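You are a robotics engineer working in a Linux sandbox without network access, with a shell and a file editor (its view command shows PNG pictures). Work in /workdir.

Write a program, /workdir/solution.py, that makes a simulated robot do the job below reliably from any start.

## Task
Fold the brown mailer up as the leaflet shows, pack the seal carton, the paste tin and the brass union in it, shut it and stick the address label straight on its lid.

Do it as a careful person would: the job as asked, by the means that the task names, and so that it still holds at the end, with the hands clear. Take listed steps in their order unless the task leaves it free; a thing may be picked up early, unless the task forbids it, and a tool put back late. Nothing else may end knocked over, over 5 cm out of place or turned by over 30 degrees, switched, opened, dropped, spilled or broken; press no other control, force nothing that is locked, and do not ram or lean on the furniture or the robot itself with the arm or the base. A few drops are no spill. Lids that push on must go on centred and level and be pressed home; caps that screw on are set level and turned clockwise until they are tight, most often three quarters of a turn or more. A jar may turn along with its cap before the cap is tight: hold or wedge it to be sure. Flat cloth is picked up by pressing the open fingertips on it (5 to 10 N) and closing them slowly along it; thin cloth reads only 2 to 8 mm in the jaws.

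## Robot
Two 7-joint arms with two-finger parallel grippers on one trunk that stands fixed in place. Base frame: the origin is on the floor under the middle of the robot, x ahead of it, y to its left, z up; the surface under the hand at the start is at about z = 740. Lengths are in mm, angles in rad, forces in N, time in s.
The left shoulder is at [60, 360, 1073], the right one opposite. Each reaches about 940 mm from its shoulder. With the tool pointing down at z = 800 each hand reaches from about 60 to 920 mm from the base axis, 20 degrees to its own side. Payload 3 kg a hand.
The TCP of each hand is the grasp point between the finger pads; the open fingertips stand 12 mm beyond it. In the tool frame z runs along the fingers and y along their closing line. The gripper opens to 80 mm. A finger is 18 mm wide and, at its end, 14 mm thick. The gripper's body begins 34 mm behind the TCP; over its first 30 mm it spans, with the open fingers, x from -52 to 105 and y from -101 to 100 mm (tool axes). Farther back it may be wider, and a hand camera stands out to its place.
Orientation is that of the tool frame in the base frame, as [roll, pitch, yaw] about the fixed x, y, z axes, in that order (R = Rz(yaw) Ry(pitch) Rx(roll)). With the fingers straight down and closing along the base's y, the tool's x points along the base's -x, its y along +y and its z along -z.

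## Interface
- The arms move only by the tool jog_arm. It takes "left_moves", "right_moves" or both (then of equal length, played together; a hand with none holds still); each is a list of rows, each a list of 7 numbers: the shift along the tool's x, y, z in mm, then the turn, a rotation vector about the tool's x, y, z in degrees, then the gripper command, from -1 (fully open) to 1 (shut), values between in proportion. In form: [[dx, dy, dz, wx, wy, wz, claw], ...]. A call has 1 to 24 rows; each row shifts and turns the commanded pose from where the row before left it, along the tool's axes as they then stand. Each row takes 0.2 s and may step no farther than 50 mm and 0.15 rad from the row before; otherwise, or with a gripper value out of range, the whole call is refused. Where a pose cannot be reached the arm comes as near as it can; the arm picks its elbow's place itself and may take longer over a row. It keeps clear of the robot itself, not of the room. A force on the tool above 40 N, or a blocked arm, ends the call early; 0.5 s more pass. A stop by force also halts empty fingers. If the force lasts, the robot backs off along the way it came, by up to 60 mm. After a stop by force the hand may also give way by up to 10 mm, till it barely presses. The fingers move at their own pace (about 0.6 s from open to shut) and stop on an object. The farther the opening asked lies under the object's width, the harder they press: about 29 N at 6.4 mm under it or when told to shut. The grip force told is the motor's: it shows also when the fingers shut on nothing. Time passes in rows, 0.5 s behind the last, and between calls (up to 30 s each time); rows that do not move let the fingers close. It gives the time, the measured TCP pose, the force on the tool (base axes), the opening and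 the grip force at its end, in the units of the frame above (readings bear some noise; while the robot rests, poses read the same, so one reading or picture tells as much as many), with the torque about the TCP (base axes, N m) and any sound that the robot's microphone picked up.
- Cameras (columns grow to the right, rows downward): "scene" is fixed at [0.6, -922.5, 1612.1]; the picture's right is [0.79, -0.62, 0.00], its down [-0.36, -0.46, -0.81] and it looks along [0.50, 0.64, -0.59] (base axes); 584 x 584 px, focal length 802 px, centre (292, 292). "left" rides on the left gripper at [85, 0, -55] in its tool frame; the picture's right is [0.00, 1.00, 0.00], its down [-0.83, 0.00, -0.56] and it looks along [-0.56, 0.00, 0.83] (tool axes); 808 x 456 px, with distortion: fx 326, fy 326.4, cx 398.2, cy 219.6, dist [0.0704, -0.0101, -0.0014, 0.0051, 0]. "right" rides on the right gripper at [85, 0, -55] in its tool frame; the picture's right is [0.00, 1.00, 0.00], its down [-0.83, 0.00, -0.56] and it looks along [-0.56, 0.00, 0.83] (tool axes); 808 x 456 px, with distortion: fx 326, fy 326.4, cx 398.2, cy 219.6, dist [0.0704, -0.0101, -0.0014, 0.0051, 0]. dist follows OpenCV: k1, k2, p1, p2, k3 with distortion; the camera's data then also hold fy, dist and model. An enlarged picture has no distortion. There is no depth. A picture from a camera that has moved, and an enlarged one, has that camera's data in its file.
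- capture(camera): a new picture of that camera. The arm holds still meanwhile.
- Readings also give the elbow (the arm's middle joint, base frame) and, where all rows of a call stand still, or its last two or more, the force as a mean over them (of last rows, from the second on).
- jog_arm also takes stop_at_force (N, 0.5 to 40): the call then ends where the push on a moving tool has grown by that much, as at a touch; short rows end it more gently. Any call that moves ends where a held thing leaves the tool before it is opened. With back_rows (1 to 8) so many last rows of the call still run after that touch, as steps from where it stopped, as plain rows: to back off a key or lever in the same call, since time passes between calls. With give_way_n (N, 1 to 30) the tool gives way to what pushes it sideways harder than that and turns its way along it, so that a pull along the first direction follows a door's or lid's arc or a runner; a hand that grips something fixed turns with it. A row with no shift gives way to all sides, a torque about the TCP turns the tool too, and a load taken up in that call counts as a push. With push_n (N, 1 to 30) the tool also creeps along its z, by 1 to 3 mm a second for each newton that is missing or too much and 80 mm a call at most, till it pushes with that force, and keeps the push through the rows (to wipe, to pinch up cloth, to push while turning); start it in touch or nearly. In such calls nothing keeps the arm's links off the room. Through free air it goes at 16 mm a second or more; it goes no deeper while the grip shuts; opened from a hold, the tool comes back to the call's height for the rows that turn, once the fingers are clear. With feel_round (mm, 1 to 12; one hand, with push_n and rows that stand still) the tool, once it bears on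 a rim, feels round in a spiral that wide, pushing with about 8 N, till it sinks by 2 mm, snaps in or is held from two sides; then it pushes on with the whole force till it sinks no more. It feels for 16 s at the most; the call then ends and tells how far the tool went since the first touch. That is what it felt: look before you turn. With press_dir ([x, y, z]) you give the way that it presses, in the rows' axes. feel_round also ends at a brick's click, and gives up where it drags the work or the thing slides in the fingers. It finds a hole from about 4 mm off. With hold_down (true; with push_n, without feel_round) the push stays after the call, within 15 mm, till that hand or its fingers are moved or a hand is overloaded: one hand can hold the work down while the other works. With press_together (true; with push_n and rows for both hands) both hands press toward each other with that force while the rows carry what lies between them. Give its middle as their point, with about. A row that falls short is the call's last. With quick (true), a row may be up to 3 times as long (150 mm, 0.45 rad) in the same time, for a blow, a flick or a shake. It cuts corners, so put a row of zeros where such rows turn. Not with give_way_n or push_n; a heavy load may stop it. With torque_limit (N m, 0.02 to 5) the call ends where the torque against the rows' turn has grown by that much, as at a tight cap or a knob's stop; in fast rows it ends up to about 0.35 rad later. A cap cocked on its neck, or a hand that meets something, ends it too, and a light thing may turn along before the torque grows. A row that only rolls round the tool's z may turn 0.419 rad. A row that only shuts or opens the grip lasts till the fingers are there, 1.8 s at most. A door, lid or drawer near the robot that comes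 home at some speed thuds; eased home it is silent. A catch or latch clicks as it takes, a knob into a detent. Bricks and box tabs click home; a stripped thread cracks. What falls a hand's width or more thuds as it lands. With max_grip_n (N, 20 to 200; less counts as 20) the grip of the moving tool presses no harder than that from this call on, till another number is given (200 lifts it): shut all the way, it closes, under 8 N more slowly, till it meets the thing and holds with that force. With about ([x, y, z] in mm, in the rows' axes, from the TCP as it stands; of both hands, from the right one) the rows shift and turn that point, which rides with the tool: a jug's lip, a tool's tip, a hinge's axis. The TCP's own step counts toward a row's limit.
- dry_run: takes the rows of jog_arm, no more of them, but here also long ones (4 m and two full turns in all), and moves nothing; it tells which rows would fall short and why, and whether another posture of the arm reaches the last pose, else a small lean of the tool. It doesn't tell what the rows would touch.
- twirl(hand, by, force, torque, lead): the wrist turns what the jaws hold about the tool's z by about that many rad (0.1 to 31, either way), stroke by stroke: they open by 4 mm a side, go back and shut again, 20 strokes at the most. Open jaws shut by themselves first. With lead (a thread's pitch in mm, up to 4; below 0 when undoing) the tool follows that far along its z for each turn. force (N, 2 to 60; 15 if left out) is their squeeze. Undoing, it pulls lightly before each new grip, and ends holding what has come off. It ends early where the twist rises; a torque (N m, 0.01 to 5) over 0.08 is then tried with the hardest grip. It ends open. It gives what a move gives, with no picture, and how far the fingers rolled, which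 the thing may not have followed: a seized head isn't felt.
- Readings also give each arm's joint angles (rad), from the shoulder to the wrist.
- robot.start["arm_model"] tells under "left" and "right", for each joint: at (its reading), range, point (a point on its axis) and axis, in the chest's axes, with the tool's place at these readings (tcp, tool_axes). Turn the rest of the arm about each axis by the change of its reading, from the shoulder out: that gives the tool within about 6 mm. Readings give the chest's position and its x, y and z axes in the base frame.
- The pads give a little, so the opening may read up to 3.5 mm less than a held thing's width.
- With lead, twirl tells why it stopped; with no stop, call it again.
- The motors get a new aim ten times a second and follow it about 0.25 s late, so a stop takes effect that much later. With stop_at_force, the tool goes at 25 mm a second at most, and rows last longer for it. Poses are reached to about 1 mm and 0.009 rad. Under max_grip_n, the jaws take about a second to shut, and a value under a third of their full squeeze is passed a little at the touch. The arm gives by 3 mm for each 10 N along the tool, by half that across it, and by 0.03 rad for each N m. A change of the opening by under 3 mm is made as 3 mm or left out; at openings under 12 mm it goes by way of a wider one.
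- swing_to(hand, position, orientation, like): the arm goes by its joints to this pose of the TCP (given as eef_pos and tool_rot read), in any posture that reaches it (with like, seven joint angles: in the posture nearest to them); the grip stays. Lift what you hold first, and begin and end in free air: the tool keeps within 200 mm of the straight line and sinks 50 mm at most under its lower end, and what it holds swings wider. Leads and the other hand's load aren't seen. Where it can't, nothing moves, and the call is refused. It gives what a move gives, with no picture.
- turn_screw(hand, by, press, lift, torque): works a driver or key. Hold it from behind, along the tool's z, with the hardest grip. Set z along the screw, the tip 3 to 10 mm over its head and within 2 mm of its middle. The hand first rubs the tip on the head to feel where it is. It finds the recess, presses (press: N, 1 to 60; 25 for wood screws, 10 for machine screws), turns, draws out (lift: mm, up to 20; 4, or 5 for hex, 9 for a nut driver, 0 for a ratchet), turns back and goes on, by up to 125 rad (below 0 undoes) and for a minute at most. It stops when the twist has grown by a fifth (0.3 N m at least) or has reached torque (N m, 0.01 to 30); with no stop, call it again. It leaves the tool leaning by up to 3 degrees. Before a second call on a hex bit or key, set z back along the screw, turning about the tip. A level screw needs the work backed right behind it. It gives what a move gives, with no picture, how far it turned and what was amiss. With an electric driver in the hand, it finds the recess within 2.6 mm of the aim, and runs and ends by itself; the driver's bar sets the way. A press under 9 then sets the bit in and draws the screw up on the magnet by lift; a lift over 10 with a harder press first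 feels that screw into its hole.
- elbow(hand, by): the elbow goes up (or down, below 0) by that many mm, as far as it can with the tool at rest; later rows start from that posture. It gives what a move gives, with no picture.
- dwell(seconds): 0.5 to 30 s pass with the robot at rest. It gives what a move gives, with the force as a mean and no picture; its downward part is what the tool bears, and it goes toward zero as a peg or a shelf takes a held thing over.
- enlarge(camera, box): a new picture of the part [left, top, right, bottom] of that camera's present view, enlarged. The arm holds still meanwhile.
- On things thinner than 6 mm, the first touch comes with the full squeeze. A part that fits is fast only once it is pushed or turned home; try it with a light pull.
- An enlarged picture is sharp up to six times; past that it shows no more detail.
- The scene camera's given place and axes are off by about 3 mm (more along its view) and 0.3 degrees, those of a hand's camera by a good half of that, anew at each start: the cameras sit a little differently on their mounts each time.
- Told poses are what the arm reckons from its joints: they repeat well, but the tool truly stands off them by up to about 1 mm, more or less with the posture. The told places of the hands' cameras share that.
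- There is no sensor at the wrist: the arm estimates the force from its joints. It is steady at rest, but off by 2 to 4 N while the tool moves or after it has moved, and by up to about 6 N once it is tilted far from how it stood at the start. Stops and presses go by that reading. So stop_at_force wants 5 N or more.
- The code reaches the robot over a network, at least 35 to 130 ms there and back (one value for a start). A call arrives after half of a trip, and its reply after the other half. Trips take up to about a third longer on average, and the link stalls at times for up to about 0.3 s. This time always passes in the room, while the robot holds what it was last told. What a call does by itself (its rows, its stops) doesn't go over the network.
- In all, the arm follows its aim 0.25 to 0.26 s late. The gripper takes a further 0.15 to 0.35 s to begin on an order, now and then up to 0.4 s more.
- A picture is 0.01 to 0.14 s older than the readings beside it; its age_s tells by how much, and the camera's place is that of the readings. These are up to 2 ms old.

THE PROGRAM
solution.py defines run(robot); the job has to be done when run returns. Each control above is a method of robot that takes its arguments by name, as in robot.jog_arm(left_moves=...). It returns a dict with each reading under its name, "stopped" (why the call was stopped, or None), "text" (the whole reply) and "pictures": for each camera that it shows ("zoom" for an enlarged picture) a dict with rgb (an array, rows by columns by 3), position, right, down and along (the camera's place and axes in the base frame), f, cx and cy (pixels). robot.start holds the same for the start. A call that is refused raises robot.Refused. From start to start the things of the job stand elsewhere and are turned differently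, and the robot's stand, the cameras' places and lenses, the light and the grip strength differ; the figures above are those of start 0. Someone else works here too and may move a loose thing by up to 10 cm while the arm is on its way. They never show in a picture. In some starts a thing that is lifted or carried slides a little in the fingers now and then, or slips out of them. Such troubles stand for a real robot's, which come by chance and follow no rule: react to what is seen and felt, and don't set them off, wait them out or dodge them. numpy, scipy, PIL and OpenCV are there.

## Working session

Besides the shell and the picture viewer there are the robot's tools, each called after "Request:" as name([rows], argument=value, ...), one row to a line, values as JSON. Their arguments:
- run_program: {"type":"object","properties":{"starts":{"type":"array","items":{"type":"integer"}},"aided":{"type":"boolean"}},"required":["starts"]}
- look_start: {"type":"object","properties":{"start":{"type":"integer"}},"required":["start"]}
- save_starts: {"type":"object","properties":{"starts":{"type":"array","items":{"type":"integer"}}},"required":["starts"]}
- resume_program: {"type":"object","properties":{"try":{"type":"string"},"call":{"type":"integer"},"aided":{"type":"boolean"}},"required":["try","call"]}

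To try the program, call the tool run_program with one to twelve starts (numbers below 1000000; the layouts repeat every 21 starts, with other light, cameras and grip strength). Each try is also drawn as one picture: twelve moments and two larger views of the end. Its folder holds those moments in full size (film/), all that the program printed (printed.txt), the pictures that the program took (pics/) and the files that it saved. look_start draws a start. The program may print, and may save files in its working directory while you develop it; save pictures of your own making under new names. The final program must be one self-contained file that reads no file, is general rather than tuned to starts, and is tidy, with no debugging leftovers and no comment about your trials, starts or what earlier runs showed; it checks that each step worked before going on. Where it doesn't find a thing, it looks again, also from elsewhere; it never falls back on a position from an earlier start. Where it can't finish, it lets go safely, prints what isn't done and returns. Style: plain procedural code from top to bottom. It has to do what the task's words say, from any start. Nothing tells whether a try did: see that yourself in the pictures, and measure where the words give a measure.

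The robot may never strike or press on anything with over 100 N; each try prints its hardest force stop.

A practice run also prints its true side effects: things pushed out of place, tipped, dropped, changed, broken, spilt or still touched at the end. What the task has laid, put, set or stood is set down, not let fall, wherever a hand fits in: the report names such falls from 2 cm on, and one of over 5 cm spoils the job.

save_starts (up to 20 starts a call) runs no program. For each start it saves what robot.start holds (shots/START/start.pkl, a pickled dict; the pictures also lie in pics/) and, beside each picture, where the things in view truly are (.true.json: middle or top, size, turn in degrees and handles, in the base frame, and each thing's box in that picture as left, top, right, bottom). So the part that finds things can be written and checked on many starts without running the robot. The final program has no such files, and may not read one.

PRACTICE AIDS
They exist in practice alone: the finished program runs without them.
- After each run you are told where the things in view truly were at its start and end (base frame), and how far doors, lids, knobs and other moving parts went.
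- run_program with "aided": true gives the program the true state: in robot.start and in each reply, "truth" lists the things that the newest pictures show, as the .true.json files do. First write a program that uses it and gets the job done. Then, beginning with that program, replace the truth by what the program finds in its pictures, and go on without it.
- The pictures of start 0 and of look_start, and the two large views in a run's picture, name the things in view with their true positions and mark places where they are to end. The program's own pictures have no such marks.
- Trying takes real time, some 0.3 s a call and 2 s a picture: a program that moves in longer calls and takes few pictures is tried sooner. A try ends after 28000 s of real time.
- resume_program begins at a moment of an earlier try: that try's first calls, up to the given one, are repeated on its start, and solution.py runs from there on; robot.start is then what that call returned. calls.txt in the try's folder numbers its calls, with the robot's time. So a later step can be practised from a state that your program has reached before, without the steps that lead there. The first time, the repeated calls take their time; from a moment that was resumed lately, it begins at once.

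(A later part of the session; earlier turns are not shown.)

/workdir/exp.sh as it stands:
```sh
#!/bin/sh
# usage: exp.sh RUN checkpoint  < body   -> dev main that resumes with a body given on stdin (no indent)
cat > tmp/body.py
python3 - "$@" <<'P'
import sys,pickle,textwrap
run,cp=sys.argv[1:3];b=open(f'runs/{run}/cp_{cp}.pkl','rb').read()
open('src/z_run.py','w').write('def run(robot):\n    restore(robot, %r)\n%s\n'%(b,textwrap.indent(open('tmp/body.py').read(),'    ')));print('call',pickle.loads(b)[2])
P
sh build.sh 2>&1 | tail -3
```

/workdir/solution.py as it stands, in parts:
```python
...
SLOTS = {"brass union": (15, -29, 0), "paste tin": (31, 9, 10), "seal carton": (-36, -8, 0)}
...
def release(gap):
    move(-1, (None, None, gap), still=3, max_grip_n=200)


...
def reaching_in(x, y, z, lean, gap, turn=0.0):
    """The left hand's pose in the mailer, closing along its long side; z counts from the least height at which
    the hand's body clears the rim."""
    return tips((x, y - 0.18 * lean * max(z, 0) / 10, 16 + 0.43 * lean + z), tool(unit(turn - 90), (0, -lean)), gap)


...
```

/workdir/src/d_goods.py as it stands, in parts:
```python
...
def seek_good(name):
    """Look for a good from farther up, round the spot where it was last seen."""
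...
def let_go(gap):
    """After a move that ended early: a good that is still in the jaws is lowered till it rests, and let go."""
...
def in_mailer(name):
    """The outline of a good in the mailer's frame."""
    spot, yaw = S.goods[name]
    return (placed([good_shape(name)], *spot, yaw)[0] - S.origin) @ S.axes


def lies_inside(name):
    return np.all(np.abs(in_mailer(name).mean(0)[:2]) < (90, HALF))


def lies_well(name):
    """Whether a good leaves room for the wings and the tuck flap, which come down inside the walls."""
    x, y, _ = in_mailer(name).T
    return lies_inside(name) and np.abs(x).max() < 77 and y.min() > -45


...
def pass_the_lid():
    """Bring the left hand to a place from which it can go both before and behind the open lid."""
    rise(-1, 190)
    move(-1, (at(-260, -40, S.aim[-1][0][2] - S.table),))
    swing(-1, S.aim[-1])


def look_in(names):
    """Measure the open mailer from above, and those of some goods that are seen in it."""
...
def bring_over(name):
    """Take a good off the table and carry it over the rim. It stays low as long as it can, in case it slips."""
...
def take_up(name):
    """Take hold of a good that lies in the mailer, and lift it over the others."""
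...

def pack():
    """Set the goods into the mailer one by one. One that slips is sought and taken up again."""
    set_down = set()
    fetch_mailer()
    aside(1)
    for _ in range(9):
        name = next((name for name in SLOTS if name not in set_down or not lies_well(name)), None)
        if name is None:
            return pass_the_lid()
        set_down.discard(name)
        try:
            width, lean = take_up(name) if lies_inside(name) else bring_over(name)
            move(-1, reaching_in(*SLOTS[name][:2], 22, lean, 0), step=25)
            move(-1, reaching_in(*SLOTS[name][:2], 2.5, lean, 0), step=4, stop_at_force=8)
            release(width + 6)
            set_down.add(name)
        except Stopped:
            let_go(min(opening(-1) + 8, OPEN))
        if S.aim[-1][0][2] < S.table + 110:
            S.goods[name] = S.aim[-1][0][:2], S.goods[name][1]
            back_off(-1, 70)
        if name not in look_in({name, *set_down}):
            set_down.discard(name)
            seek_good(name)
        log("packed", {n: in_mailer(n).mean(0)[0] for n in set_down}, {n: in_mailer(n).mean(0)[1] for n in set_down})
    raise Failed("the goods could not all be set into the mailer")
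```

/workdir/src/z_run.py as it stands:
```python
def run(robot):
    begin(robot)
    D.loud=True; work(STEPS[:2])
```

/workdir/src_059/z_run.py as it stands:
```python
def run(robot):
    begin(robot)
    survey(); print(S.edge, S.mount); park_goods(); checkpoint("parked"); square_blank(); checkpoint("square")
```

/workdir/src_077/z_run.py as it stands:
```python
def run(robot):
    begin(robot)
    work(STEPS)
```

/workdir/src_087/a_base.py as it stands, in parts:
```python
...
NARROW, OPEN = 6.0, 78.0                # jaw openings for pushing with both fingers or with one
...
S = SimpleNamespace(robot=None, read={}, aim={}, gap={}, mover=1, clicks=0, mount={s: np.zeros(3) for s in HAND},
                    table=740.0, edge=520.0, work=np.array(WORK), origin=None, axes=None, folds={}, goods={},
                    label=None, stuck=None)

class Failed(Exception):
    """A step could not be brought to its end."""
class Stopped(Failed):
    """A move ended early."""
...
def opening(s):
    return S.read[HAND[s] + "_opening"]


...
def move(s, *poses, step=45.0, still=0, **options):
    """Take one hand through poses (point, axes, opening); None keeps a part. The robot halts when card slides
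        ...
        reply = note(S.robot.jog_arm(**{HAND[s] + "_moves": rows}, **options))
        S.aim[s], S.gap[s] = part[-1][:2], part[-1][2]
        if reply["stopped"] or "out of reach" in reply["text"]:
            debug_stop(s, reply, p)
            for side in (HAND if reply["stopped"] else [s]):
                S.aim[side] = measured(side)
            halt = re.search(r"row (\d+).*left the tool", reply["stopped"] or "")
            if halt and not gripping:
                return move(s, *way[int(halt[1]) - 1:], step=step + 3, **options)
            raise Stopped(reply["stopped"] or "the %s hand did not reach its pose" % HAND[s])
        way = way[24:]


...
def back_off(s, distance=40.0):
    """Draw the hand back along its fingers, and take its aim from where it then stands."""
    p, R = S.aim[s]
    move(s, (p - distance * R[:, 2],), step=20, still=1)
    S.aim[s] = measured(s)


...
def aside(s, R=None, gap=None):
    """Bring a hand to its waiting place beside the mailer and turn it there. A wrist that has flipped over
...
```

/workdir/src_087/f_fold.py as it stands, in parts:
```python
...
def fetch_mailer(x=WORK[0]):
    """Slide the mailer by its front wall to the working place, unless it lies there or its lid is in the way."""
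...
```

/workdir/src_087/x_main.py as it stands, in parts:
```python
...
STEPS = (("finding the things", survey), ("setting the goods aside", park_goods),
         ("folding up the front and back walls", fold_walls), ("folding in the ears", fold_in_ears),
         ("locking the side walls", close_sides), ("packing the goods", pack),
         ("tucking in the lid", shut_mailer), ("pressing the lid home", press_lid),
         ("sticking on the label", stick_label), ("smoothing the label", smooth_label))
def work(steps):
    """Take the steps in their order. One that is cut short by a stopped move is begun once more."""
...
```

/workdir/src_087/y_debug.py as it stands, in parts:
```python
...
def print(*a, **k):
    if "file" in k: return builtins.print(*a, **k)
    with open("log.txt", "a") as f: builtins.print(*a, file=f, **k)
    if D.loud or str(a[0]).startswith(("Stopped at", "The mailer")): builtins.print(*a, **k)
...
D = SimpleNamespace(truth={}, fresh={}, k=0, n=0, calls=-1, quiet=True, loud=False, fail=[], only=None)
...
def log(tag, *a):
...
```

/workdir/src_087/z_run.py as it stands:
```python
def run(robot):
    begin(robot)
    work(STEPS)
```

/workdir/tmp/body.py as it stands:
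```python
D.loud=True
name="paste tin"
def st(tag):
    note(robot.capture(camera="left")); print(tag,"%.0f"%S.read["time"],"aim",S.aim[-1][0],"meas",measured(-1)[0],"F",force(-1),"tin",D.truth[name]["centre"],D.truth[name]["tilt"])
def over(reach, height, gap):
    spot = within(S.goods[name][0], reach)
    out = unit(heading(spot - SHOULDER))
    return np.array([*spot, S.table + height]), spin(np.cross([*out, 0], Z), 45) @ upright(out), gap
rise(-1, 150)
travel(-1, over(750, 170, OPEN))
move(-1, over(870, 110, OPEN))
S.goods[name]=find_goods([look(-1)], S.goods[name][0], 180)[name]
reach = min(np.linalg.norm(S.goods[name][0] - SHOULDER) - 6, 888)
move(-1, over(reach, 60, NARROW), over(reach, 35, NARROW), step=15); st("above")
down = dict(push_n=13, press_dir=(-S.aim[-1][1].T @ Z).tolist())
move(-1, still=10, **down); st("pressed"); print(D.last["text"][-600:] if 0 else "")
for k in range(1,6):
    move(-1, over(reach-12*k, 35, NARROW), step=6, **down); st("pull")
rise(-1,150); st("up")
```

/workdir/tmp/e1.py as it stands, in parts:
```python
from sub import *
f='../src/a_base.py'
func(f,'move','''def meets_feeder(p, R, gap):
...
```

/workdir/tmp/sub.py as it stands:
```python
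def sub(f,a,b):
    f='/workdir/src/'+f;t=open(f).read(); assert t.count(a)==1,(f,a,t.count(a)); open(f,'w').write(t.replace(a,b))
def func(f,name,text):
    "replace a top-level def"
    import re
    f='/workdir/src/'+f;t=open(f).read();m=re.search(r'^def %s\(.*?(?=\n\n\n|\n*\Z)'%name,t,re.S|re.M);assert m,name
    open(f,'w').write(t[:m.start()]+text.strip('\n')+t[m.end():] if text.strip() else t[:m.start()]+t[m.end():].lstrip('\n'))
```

Request:
run_program(starts=[51,58], aided=true)

```text
start 51: the program ran to its end; ended at 96 s after 77 calls; force stops 0; side effects: none; picture: runs/094_start51/film.png
truly, at the start (base frame, mm): brown mailer middle [595.0, 60.0, 741.0], turned 150.0 degrees; seal carton middle [759.0, 226.0, 748.0], turned 19.0 degrees; brown mailer inside top [593.0, 57.0, 743.0], turned 150.0 degrees; paste tin middle [865.0, 26.0, 748.0], turned 10.0 degrees; brass union middle [829.0, 189.0, 748.0], turned -86.0 degrees; address label middle [689.0, -318.0, 815.0], turned -56.0 degrees; brown mailer right front ear middle [537.0, 186.0, 741.0], turned to -0.0 degrees (shut 90.0, open 0.0); brown mailer front wall middle [636.0, 132.0, 741.0], turned to 0.0 degrees (shut 90.0, open 0.0); brown mailer right outer wall middle [489.0, 120.0, 741.0], turned to 0.0 degrees (shut 90.0, open 0.0); brown mailer right wall top middle [461.0, 136.0, 741.0], turned to -0.0 degrees (shut 90.0, open 0.0); brown mailer right inner wall middle [433.0, 152.0, 741.0], turned to -0.0 degrees (shut 90.0, open 0.0); brown mailer tuck flap middle [477.0, -149.0, 741.0], turned to -0.0 degrees (shut 90.0, open 0.0); brown mailer lid middle [515.0, -82.0, 741.0], turned to -0.0 degrees (shut 90.0, open 0.0); brown mailer left front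 ear middle [734.0, 75.0, 741.0], turned to 0.0 degrees (shut 90.0, open 0.0); brown mailer right back ear middle [457.0, 45.0, 741.0], turned to 0.0 degrees (shut 90.0, open 0.0); brown mailer left lid wing middle [604.0, -134.0, 741.0], turned to 0.0 degrees (shut 90.0, open 0.0)
truly, at the end (base frame, mm): brown mailer middle [595.0, 60.0, 741.0], turned 150.0 degrees; seal carton middle [725.0, 392.0, 748.0], turned 31.0 degrees; paste tin middle [832.0, 366.0, 749.0], turned 10.0 degrees; brass union middle [728.0, 485.0, 748.0], turned -88.0 degrees; address label middle [689.0, -318.0, 815.0], turned -56.0 degrees; brown mailer left lid wing middle [604.0, -134.0, 741.0], turned to 0.0 degrees (shut 90.0, open 0.0); label feeder middle [727.0, -292.0, 777.0], turned -56.0 degrees; brown mailer tuck flap middle [477.0, -149.0, 741.0], turned to -0.0 degrees (shut 90.0, open 0.0); brown mailer lid middle [515.0, -82.0, 741.0], turned to -0.0 degrees (shut 90.0, open 0.0); brown mailer left back ear middle [654.0, -66.0, 741.0], turned to 0.0 degrees (shut 90.0, open 0.0); brown mailer back wall middle [555.0, -12.0, 741.0], turned to -0.0 degrees (shut 90.0, open 0.0); brown mailer left wall top middle [730.0, -16.0, 742.0], turned to 0.0 degrees (shut 90.0, open 0.0); brown mailer left outer wall middle [702.0, 0.0, 742.0], turned to 0.0 degrees (shut 90.0, open 0.0); brown mailer left inner wall middle [758.0, -32.0, 742.0], turned to 0.0 degrees (shut 90.0, open 0.0); brown mailer right lid wing middle [425.0, -32.0, 741.0], turned to 0.0 degrees (shut 90.0, open 0.0); brown mailer front wall middle [636.0, 132.0, 741.0], turned to 0.0 degrees (shut 90.0, open 0.0)
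truly, parts that move: brown mailer right front ear turns from 90 (shut) to 0 (open) degrees: -0 at the start, -0 to -0 on the way, -0 at the end; brown mailer front wall turns from 90 (shut) to 0 (open) degrees: 0 at the start, 0 to 0 on the way, 0 at the end; brown mailer right outer wall turns from 90 (shut) to 0 (open) degrees: 0 at the start, 0 to 0 on the way, 0 at the end; brown mailer right wall top turns from 90 (shut) to 0 (open) degrees: -0 at the start, -0 to -0 on the way, -0 at the end; brown mailer right inner wall turns from 90 (shut) to 0 (open) degrees: -0 at the start, -0 to -0 on the way, -0 at the end; brown mailer tuck flap turns from 90 (shut) to 0 (open) degrees: -0 at the start, -0 to -0 on the way, -0 at the end; brown mailer lid turns from 90 (shut) to 0 (open) degrees: -0 at the start, -0 to -0 on the way, -0 at the end; brown mailer left front ear turns from 90 (shut) to 0 (open) degrees: 0 at the start, 0 to 0 on the way, 0 at the end
  paste tin t=13 [870.  28. -11.] err [ 5.2  1.9 -0. ] 0.80
  blank t=13 [595.  60. 151.] err [ 0.1 -0.3  0.8] 0.98
  label t=13 [ 688. -319.   34.] err [-0.7 -1.  -0.1] 0.81
== survey: call 21 t=17 v6
  grip t=29 35 38.9 44
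  grip t=46 41 45.5 50
  !! left t=47 stopped in row 1 (left hand): the held thing left the tool; the commanded pose is now the  err [  41.3 -296.4   -0.4] [] [ 0.2  0.9  0.1  1.4 -0.1  0.8  0.3]
  !! left t=49 stopped in row 5 (left hand): the force on the tool changed by as much as was asked; the c err [ 0.2 -0.1 13.2] [] [ 0.2  1.   0.1  1.4 -0.1  0.8  0.3]
  grip t=63 41 45.8 50
  grip t=88 12 47.8 75
== park_goods: call 77 t=96 v12
The mailer is folded, packed, shut and labelled.

start 58: the program ran to its end; ended at 93 s after 68 calls; force stops 0; side effects: none; picture: runs/094_start58/film.png
truly, at the start (base frame, mm): brown mailer middle [594.0, -58.0, 741.0], turned 79.0 degrees; seal carton middle [735.0, 274.0, 748.0], turned -177.0 degrees; brown mailer inside top [590.0, -57.0, 743.0], turned 79.0 degrees; paste tin middle [915.0, 228.0, 748.0], turned -104.0 degrees; brass union middle [623.0, 350.0, 748.0], turned 54.0 degrees; address label middle [636.0, -330.0, 815.0], turned -114.0 degrees; brown mailer left outer wall middle [571.0, -178.0, 741.0], turned to -0.0 degrees (shut 90.0, open 0.0); brown mailer left wall top middle [565.0, -210.0, 741.0], turned to 0.0 degrees (shut 90.0, open 0.0); brown mailer left front ear middle [653.0, -185.0, 741.0], turned to -0.0 degrees (shut 90.0, open 0.0); brown mailer left inner wall middle [559.0, -241.0, 741.0], turned to 0.0 degrees (shut 90.0, open 0.0); brown mailer left back ear middle [493.0, -154.0, 741.0], turned to 0.0 degrees (shut 90.0, open 0.0); brown mailer front wall middle [675.0, -73.0, 741.0], turned to 0.0 degrees (shut 90.0, open 0.0); brown mailer back wall middle [513.0, -43.0, 741.0], turned to -0.0 degrees (shut 90.0, open 0.0); brown mailer left lid wing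 middle [414.0, -129.0, 741.0], turned to 0.0 degrees (shut 90.0, open 0.0); label feeder middle [678.0, -348.0, 777.0], turned -114.0 degrees; brown mailer lid middle [434.0, -28.0, 741.0], turned to -0.0 degrees (shut 90.0, open 0.0)
truly, at the end (base frame, mm): brown mailer middle [594.0, -58.0, 741.0], turned 79.0 degrees; seal carton middle [726.0, 485.0, 748.0], turned -177.0 degrees; brown mailer inside top [590.0, -57.0, 743.0], turned 79.0 degrees; paste tin middle [828.0, 365.0, 749.0], turned -104.0 degrees; address label middle [636.0, -330.0, 815.0], turned -114.0 degrees; label feeder middle [678.0, -348.0, 777.0], turned -114.0 degrees; brown mailer left inner wall middle [559.0, -241.0, 741.0], turned to 0.0 degrees (shut 90.0, open 0.0); brown mailer left wall top middle [565.0, -210.0, 741.0], turned to 0.0 degrees (shut 90.0, open 0.0); brown mailer left outer wall middle [571.0, -178.0, 741.0], turned to -0.0 degrees (shut 90.0, open 0.0); brown mailer left front ear middle [653.0, -185.0, 741.0], turned to -0.0 degrees (shut 90.0, open 0.0); brown mailer left back ear middle [493.0, -154.0, 741.0], turned to 0.0 degrees (shut 90.0, open 0.0); brown mailer left lid wing middle [414.0, -129.0, 741.0], turned to 0.0 degrees (shut 90.0, open 0.0); brown mailer front wall middle [675.0, -73.0, 741.0], turned to 0.0 degrees (shut 90.0, open 0.0); brown mailer right inner wall middle [629.0, 125.0, 741.0], turned to 0.0 degrees (shut 90.0, open 0.0); brown mailer back wall middle [513.0, -43.0, 741.0], turned to -0.0 degrees (shut 90.0, open 0.0); brown mailer right wall top middle [623.0, 94.0, 741.0], turned to 0.0 degrees (shut 90.0, open 0.0)
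truly, parts that move: brown mailer left outer wall turns from 90 (shut) to 0 (open) degrees: -0 at the start, -0 to -0 on the way, -0 at the end; brown mailer left wall top turns from 90 (shut) to 0 (open) degrees: 0 at the start, 0 to 0 on the way, 0 at the end; brown mailer left front ear turns from 90 (shut) to 0 (open) degrees: -0 at the start, -0 to -0 on the way, -0 at the end; brown mailer left inner wall turns from 90 (shut) to 0 (open) degrees: 0 at the start, 0 to 0 on the way, 0 at the end; brown mailer left back ear turns from 90 (shut) to 0 (open) degrees: 0 at the start, 0 to 0 on the way, 0 at the end; brown mailer front wall turns from 90 (shut) to 0 (open) degrees: 0 at the start, 0 to 0 on the way, 0 at the end; brown mailer back wall turns from 90 (shut) to 0 (open) degrees: -0 at the start, -0 to -0 on the way, -0 at the end; brown mailer left lid wing turns from 90 (shut) to 0 (open) degrees: 0 at the start, 0 to 0 on the way, 0 at the end
  blank t=15 [595. -58.  79.] err [0.7 0.5 0.2] 0.97
  blank t=26 [594. -58.  79.] err [0.2 0.5 0.3] 0.97
  label t=26 [ 636. -329.  -23.] err [0.5 0.8 0.6] 0.39
== survey: call 29 t=33 v8
  grip t=45 41 45.5 50
  grip t=61 35 38.9 44
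  grip t=85 12 47.9 75
== park_goods: call 68 t=93 v11
The mailer is folded, packed, shut and labelled.
```

```bash
cd /workdir; cat > tmp/e2.py <<'E'
from sub import *
sub('a_base.py','''                return move(s, *way[int(halt[1]) - 1:], step=step + 3, **options)
''','''                return move(s, *way[int(halt[1]) - 1:], step=step + 3, **options)
            if halt:
                S.gap[s] = max(opening(s), 1.0)
''')
E
cd tmp; python3 e2.py; cd ..; grep -c "!!" runs/087_*/log.txt; grep -h "==" runs/087_start10/log.txt; grep -n "S.gap" src/[a-x]*.py
```

```text
runs/087_start10/log.txt:2
runs/087_start11/log.txt:0
runs/087_start3/log.txt:2
runs/087_start5/log.txt:3
runs/087_start8/log.txt:2
runs/087_start9/log.txt:0
== survey: call 21 t=17 v6
== park_goods: call 60 t=68 v10
== front: call 195 t=270 v20
== back: call 228 t=334 v22
== fold_walls: call 229 t=335 v22
== ears-1: call 305 t=466 v26
== ears1: call 353 t=561 v28
== fold_in_ears: call 354 t=562 v28
== side1: call 422 t=667 v30
== side-1: call 484 t=758 v32
== close_sides: call 485 t=759 v32
== pack: call 554 t=864 v38
== wing-1: call 591 t=926 v41
== wing1: call 628 t=990 v44
== tuck: call 657 t=1044 v46
== tucked: call 693 t=1102 v48
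== shut_mailer: call 694 t=1102 v48
== press_lid: call 713 t=1133 v50
== peeled: call 731 t=1160 v52
== stick_label: call 767 t=1220 v55
== smooth_label: call 815 t=1277 v57
src/a_base.py:93:    (p, R), gap, way = S.aim[s], S.gap[s], []
src/a_base.py:102:    if any(meets_feeder(*pose) for pose in way) and not meets_feeder(*S.aim[s], S.gap[s]):
src/a_base.py:109:        S.aim[s], S.gap[s] = part[-1][:2], part[-1][2]
src/a_base.py:118:                S.gap[s] = max(opening(s), 1.0)
src/a_base.py:247:                jaws(s, max(S.gap[s], 40))
src/d_goods.py:120:    if S.gap[-1] == 0 and opening(-1) > 15:
src/x_main.py:82:        S.aim[s], S.gap[s] = measured(s), opening(s)
```

```bash
cd /workdir; ./exp.sh 087_start11 close_sides <<'E'
D.loud=True
real=bring_over; dropped=set()
def dropping(name):
    r=real(name)
    if name not in dropped:
        dropped.add(name)
        x,y,_=SLOTS[name]
        move(-1, reaching_in(*{"brass union":(-20,-5),"paste tin":(5,5),"seal carton":(-25,-15)}[name], 62, r[1], 0))
        release(OPEN); print("  dropped",name); raise Stopped("dropped")
    return r
globals()["bring_over"]=dropping
work(STEPS[5:6])
for n in SLOTS: print(n, S.axes.T@(np.array(D.truth[n]["centre"])-S.origin), D.truth[n]["yaw"], D.truth[n]["tilt"])
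E
```

```text
call 447
```

Request:
resume_program(try="087_start11", call=447, aided=true)

```text
start 11: the program ran to its end; ended at 933 s after 141 calls; force stops 0; side effects: spk seals was dropped, not set down; seal carton was let fall 7 cm into its place; picture: runs/095_start11/film.png
truly, at the start (base frame, mm): brown mailer middle [538.0, 94.0, 741.0], turned -86.0 degrees; seal carton middle [580.0, 430.0, 748.0], turned -68.0 degrees; brown mailer inside top [542.0, 95.0, 743.0], turned -86.0 degrees; paste tin middle [858.0, 345.0, 748.0], turned 110.0 degrees; brass union middle [614.0, 277.0, 748.0], turned -109.0 degrees; address label middle [760.0, -157.0, 815.0], turned -71.0 degrees; brown mailer left inner wall middle [524.0, 280.0, 741.0], turned to 0.0 degrees (shut 90.0, open 0.0); brown mailer left wall top middle [526.0, 249.0, 741.0], turned to 0.0 degrees (shut 90.0, open 0.0); brown mailer left front ear middle [448.0, 201.0, 741.0], turned to -0.0 degrees (shut 90.0, open 0.0); brown mailer left outer wall middle [529.0, 216.0, 741.0], turned to -0.0 degrees (shut 90.0, open 0.0); brown mailer left back ear middle [610.0, 214.0, 741.0], turned to 0.0 degrees (shut 90.0, open 0.0); brown mailer right inner wall middle [552.0, -92.0, 741.0], turned to 0.0 degrees (shut 90.0, open 0.0); brown mailer right wall top middle [550.0, -60.0, 741.0], turned to 0.0 degrees (shut 90.0, open 0.0); brown mailer front wall middle [456.0, 88.0, 741.0], turned to 0.0 degrees (shut 90.0, open 0.0); brown mailer right outer wall middle [547.0, -28.0, 741.0], turned to -0.0 degrees (shut 90.0, open 0.0); brown mailer right back ear middle [628.0, -13.0, 741.0], turned to 0.0 degrees (shut 90.0, open 0.0)
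truly, at the end (base frame, mm): brown mailer middle [568.0, 153.0, 741.0], turned -90.0 degrees; seal carton middle [556.0, 164.0, 751.0], turned -2.0 degrees; brown mailer inside top [572.0, 153.0, 743.0], turned -90.0 degrees; paste tin middle [577.0, 119.0, 751.0], turned 103.0 degrees; brass union middle [536.0, 121.0, 751.0], turned -93.0 degrees; address label middle [760.0, -157.0, 815.0], turned -71.0 degrees; brown mailer left lid wing middle [623.0, 255.0, 852.0], turned to 0.5 degrees (shut 90.0, open 0.0); brown mailer right lid wing middle [621.0, 49.0, 852.0], turned to -0.0 degrees (shut 90.0, open 0.0); brown mailer left wall top middle [568.0, 243.0, 799.0], turned to 93.3 degrees (shut 90.0, open 0.0); brown mailer right wall top middle [567.0, 62.0, 799.0], turned to 91.9 degrees (shut 90.0, open 0.0); brown mailer left outer wall middle [568.0, 246.0, 771.0], turned to 89.5 degrees (shut 90.0, open 0.0); brown mailer right outer wall middle [567.0, 59.0, 771.0], turned to 89.5 degrees (shut 90.0, open 0.0); brown mailer left front ear middle [538.0, 243.0, 769.0], turned to 89.5 degrees (shut 90.0, open 0.0); brown mailer left inner wall middle [568.0, 239.0, 771.0], turned to 86.0 degrees (shut 90.0, open 0.0); brown mailer right back ear middle [597.0, 62.0, 769.0], turned to 89.5 degrees (shut 90.0, open 0.0); brown mailer right front ear middle [537.0, 63.0, 769.0], turned to 89.5 degrees (shut 90.0, open 0.0)
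truly, parts that move: brown mailer left inner wall turns from 90 (shut) to 0 (open) degrees: 0 at the start, 0 to 105 on the way, 86 at the end; brown mailer left wall top turns from 90 (shut) to 0 (open) degrees: 0 at the start, -0.1 to 99.3 on the way, 93.3 at the end; brown mailer left front ear turns from 90 (shut) to 0 (open) degrees: -0 at the start, -0 to 159 on the way, 89.5 at the end; brown mailer left outer wall turns from 90 (shut) to 0 (open) degrees: -0 at the start, -0 to 90.5 on the way, 89.5 at the end; brown mailer left back ear turns from 90 (shut) to 0 (open) degrees: 0 at the start, -21.8 to 157.9 on the way, 89.5 at the end; brown mailer right inner wall turns from 90 (shut) to 0 (open) degrees: 0 at the start, 0 to 115.6 on the way, 87.4 at the end; brown mailer right wall top turns from 90 (shut) to 0 (open) degrees: 0 at the start, -0.1 to 98.9 on the way, 91.9 at the end; brown mailer front wall turns from 90 (shut) to 0 (open) degrees: 0 at the start, 0 to 116.9 on the way, 90 at the end
dropped paste tin
  mailer t=791 [566. 152. -90.] err [ 0.1  0.2 -0.2] 0.99 lid=0/1
  packed t=791 {'brass union': 18} {'brass union': -29}
  regrip t=801 paste tin 49 46.6
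  mailer t=814 [567. 152. -90.] err [-0.   0.2 -0.3] 0.99 lid=0/0
  packed t=814 {'brass union': 18, 'paste tin': 33} {'brass union': -30, 'paste tin': 10}
  grip t=830 35 38.8 44
  dropped seal carton
  mailer t=847 [567. 152. -90.] err [-0.  -0.3 -0.4] 0.99 lid=-0/0
  brass union t=847 [537. 130.  88.] err [ 0.3 -7.1 -2. ] 0.61
  packed t=847 {'brass union': 22, 'paste tin': 35} {'brass union': -29, 'paste tin': 11}
  !! left t=855 stopped in row 7 (left hand): the force on the tool changed by as much as was asked; the c err [ 0.2 -1.3  5.3] [] [ 1.1  0.7 -0.7  2.2  0.9  0.6 -0.3]
  regrip t=858 seal carton 40 0.0
  mailer t=866 [567. 154. -90.] err [ 0.3  0.9 -0.3] 0.99 lid=0/0
  brass union t=866 [537. 128.  89.] err [ 0.8 -6.4  0.2] 0.63
  packed t=866 {'brass union': 27, 'paste tin': 34} {'brass union': -30, 'paste tin': 11}
  !! left t=874 stopped in row 7 (left hand): the force on the tool changed by as much as was asked; the c err [ 0.3 -0.8  5.1] [] [ 1.1  0.7 -0.7  2.2  0.9  0.6 -0.3]
  regrip t=877 seal carton 40 0.0
  mailer t=887 [567. 153. -91.] err [ 0.3  0.  -0.5] 0.99 lid=0/0
  brass union t=887 [537. 121.  86.] err [ 0.6 -8.4  0.4] 0.60
  packed t=887 {'brass union': 33, 'paste tin': 34} {'brass union': -30, 'paste tin': 11}
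  !! left t=894 stopped in row 7 (left hand): the force on the tool changed by as much as was asked; the c err [-0.4 -0.8  5.5] [] [ 1.2  0.7 -0.7  2.2  0.9  0.6 -0.3]
  regrip t=898 seal carton 40 0.0
  mailer t=906 [567. 153. -91.] err [-0.5  0.2 -0.5] 0.98 lid=0/0
  brass union t=906 [537. 112.  88.] err [ 1.3 -8.8  1. ] 0.59
  packed t=906 {'brass union': 41, 'paste tin': 39} {'brass union': -30, 'paste tin': 12}
  !! left t=913 stopped in row 7 (left hand): the force on the tool changed by as much as was asked; the c err [-0.4 -0.6  5.4] [] [ 1.2  0.7 -0.8  2.2  0.9  0.6 -0.3]
  regrip t=917 seal carton 40 0.0
  mailer t=925 [568. 153. -90.] err [-0.1 -0.  -0.5] 0.99 lid=0/0
  brass union t=925 [538. 112.  88.] err [ 1.8 -8.6  1. ] 0.60
  packed t=925 {'brass union': 41, 'paste tin': 37} {'brass union': -30, 'paste tin': 12}
Stopped at packing the goods: the goods could not all be set into the mailer. Not done: packing the goods.
brass union [ 32.2 -31.6  11. ] -93.0 0
paste tin [33.9  9.4 11. ] 103.0 0
seal carton [-10.9 -12.   11. ] -2.0 0
```

```bash
cd /workdir; for f in runs/*/log.txt; do awk -v f=$f '/grip t=/{g=$0} /^==/{st=$2} /left the tool/{ if (g!="") print substr(f,6,14), st, substr(g,1,40), "|", $2,$3,$6,$7; }' $f; done | cut -c1-150 | tail -50; grep -l "left the tool" runs/*/printed.txt | wc -l; grep -h "let fall\|dropped" runs/*/*.txt | sort | uniq -c | head
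```

```text
078_start12/lo side1:   grip t=79 brass union 20 18.6 | left t=919 row 4
078_start17/lo fold_in_ears:   grip t=58 seal carton 60 58.7 | right t=606 row 4
080_start0/log fold_in_ears:   grip t=72 paste tin 49 48.0 | right t=664 row 3
080_start0/log fold_in_ears:   grip t=72 paste tin 49 48.0 | right t=667 row 4
080_start17/lo fold_in_ears:   grip t=59 seal carton 60 58.5 | right t=585 row 4
083_start1/log side1:   grip t=62 seal carton 60 58.2 | left t=936 row 2
083_start13/lo side1:   grip t=61 seal carton 60 57.2 | left t=1045 row 2
083_start13/lo close_sides:   grip t=1252 seal carton 40 37.6 | left t=1255 row 8
083_start13/lo close_sides:   grip t=1288 seal carton 40 37.6 | left t=1291 row 3
083_start2/log side1:   grip t=61 seal carton 60 58.3 | left t=858 row 2
083_start3/log survey:   grip t=29 paste tin 49 47.9 | left t=31 row 5
083_start4/log side1:   grip t=73 brass union 46 45.4 | left t=697 row 2
083_start6/log survey:   grip t=29 paste tin 49 48.0 | left t=32 row 5
083_start6/log side1:   grip t=65 seal carton 40 38.6 | left t=774 row 2
083_start6/log close_sides:   grip t=870 paste tin 49 48.0 | left t=873 row 3
087_start10/lo fold_in_ears:   grip t=62 paste tin 49 47.8 | right t=630 row 3
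087_start10/lo side1:   grip t=62 paste tin 49 47.8 | left t=716 row 2
087_start3/log fold_in_ears:   grip t=63 seal carton 60 58.4 | right t=626 row 4
087_start3/log side1:   grip t=63 seal carton 60 58.4 | left t=719 row 2
087_start5/log side1:   grip t=61 paste tin 49 48.1 | left t=668 row 3
087_start5/log close_sides:   grip t=728 brass union 46 45.8 | left t=731 row 5
087_start8/log side1:   grip t=66 seal carton 60 58.4 | left t=773 row 3
087_start8/log side1:   grip t=66 seal carton 60 58.4 | left t=776 row 4
091_start1020/ survey:   grip t=60 paste tin 49 48.0 | left t=62 row 5
094_start51/lo survey:   grip t=46 41 45.5 50 | left t=47 row 1
8
      2   dropped brass union
      2   dropped paste tin
      2   dropped seal carton
```

```bash
cd /workdir; cat > tmp/e2.py <<'E'
from sub import *
func('d_goods.py','pack','''def pack():
    """Set the goods into the mailer one by one. One that slips is sought and taken up again, unless it lies
    well in the mailer and the fingers find no room beside it."""
    tries = dict.fromkeys(SLOTS, 0)
    fetch_mailer()
    aside(1)
    for _ in range(12):
        name = next((name for name in SLOTS if not lies_well(name) or name not in S.packed and tries[name] < 3), None)
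        if name is None:
            return pass_the_lid()
        S.packed.discard(name)
        tries[name] += 1
        try:
            width, lean = take_up(name) if lies_inside(name) else bring_over(name)
            move(-1, reaching_in(*SLOTS[name][:2], 22, lean, 0), step=25)
            move(-1, reaching_in(*SLOTS[name][:2], 2.5, lean, 0), step=4, stop_at_force=8)
            release(width + 6)
            S.packed.add(name)
        except Stopped:
            let_go(min(opening(-1) + 8, OPEN))
        if S.aim[-1][0][2] < S.table + 110:
            S.goods[name] = S.aim[-1][0][:2], S.goods[name][1]
            back_off(-1, 70)
        if name not in look_in({name, *filter(lies_inside, SLOTS)}):
            S.packed.discard(name)
            seek_good(name)
        log("packed", {n: in_mailer(n).mean(0)[0] for n in S.packed}, {n: in_mailer(n).mean(0)[1] for n in S.packed})
    raise Failed("the goods could not all be set into the mailer")
''')
sub('a_base.py','''                    label=None, stuck=None)''','''                    packed=set(), label=None, stuck=None)''')
E
cd tmp; python3 e2.py; cd ..
./go.sh 'work(STEPS)'; cat tmp/odd.sh
```

```text
#!/bin/sh
# the unusual lines of some runs' logs
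for d in "$@"; do echo "=== $d"; grep -E "!!|Router|Louter|heard|regrip|lid height|Stopped|on lid|lie " runs/$d/log.txt | cut -c1-250 | sed 's/stopped in row/row/; s/the held thing left the tool; the commanded pose is now[a-z ]*err/LEFT/; s/the force on the tool passed its limit at/FORCE/'; done
```

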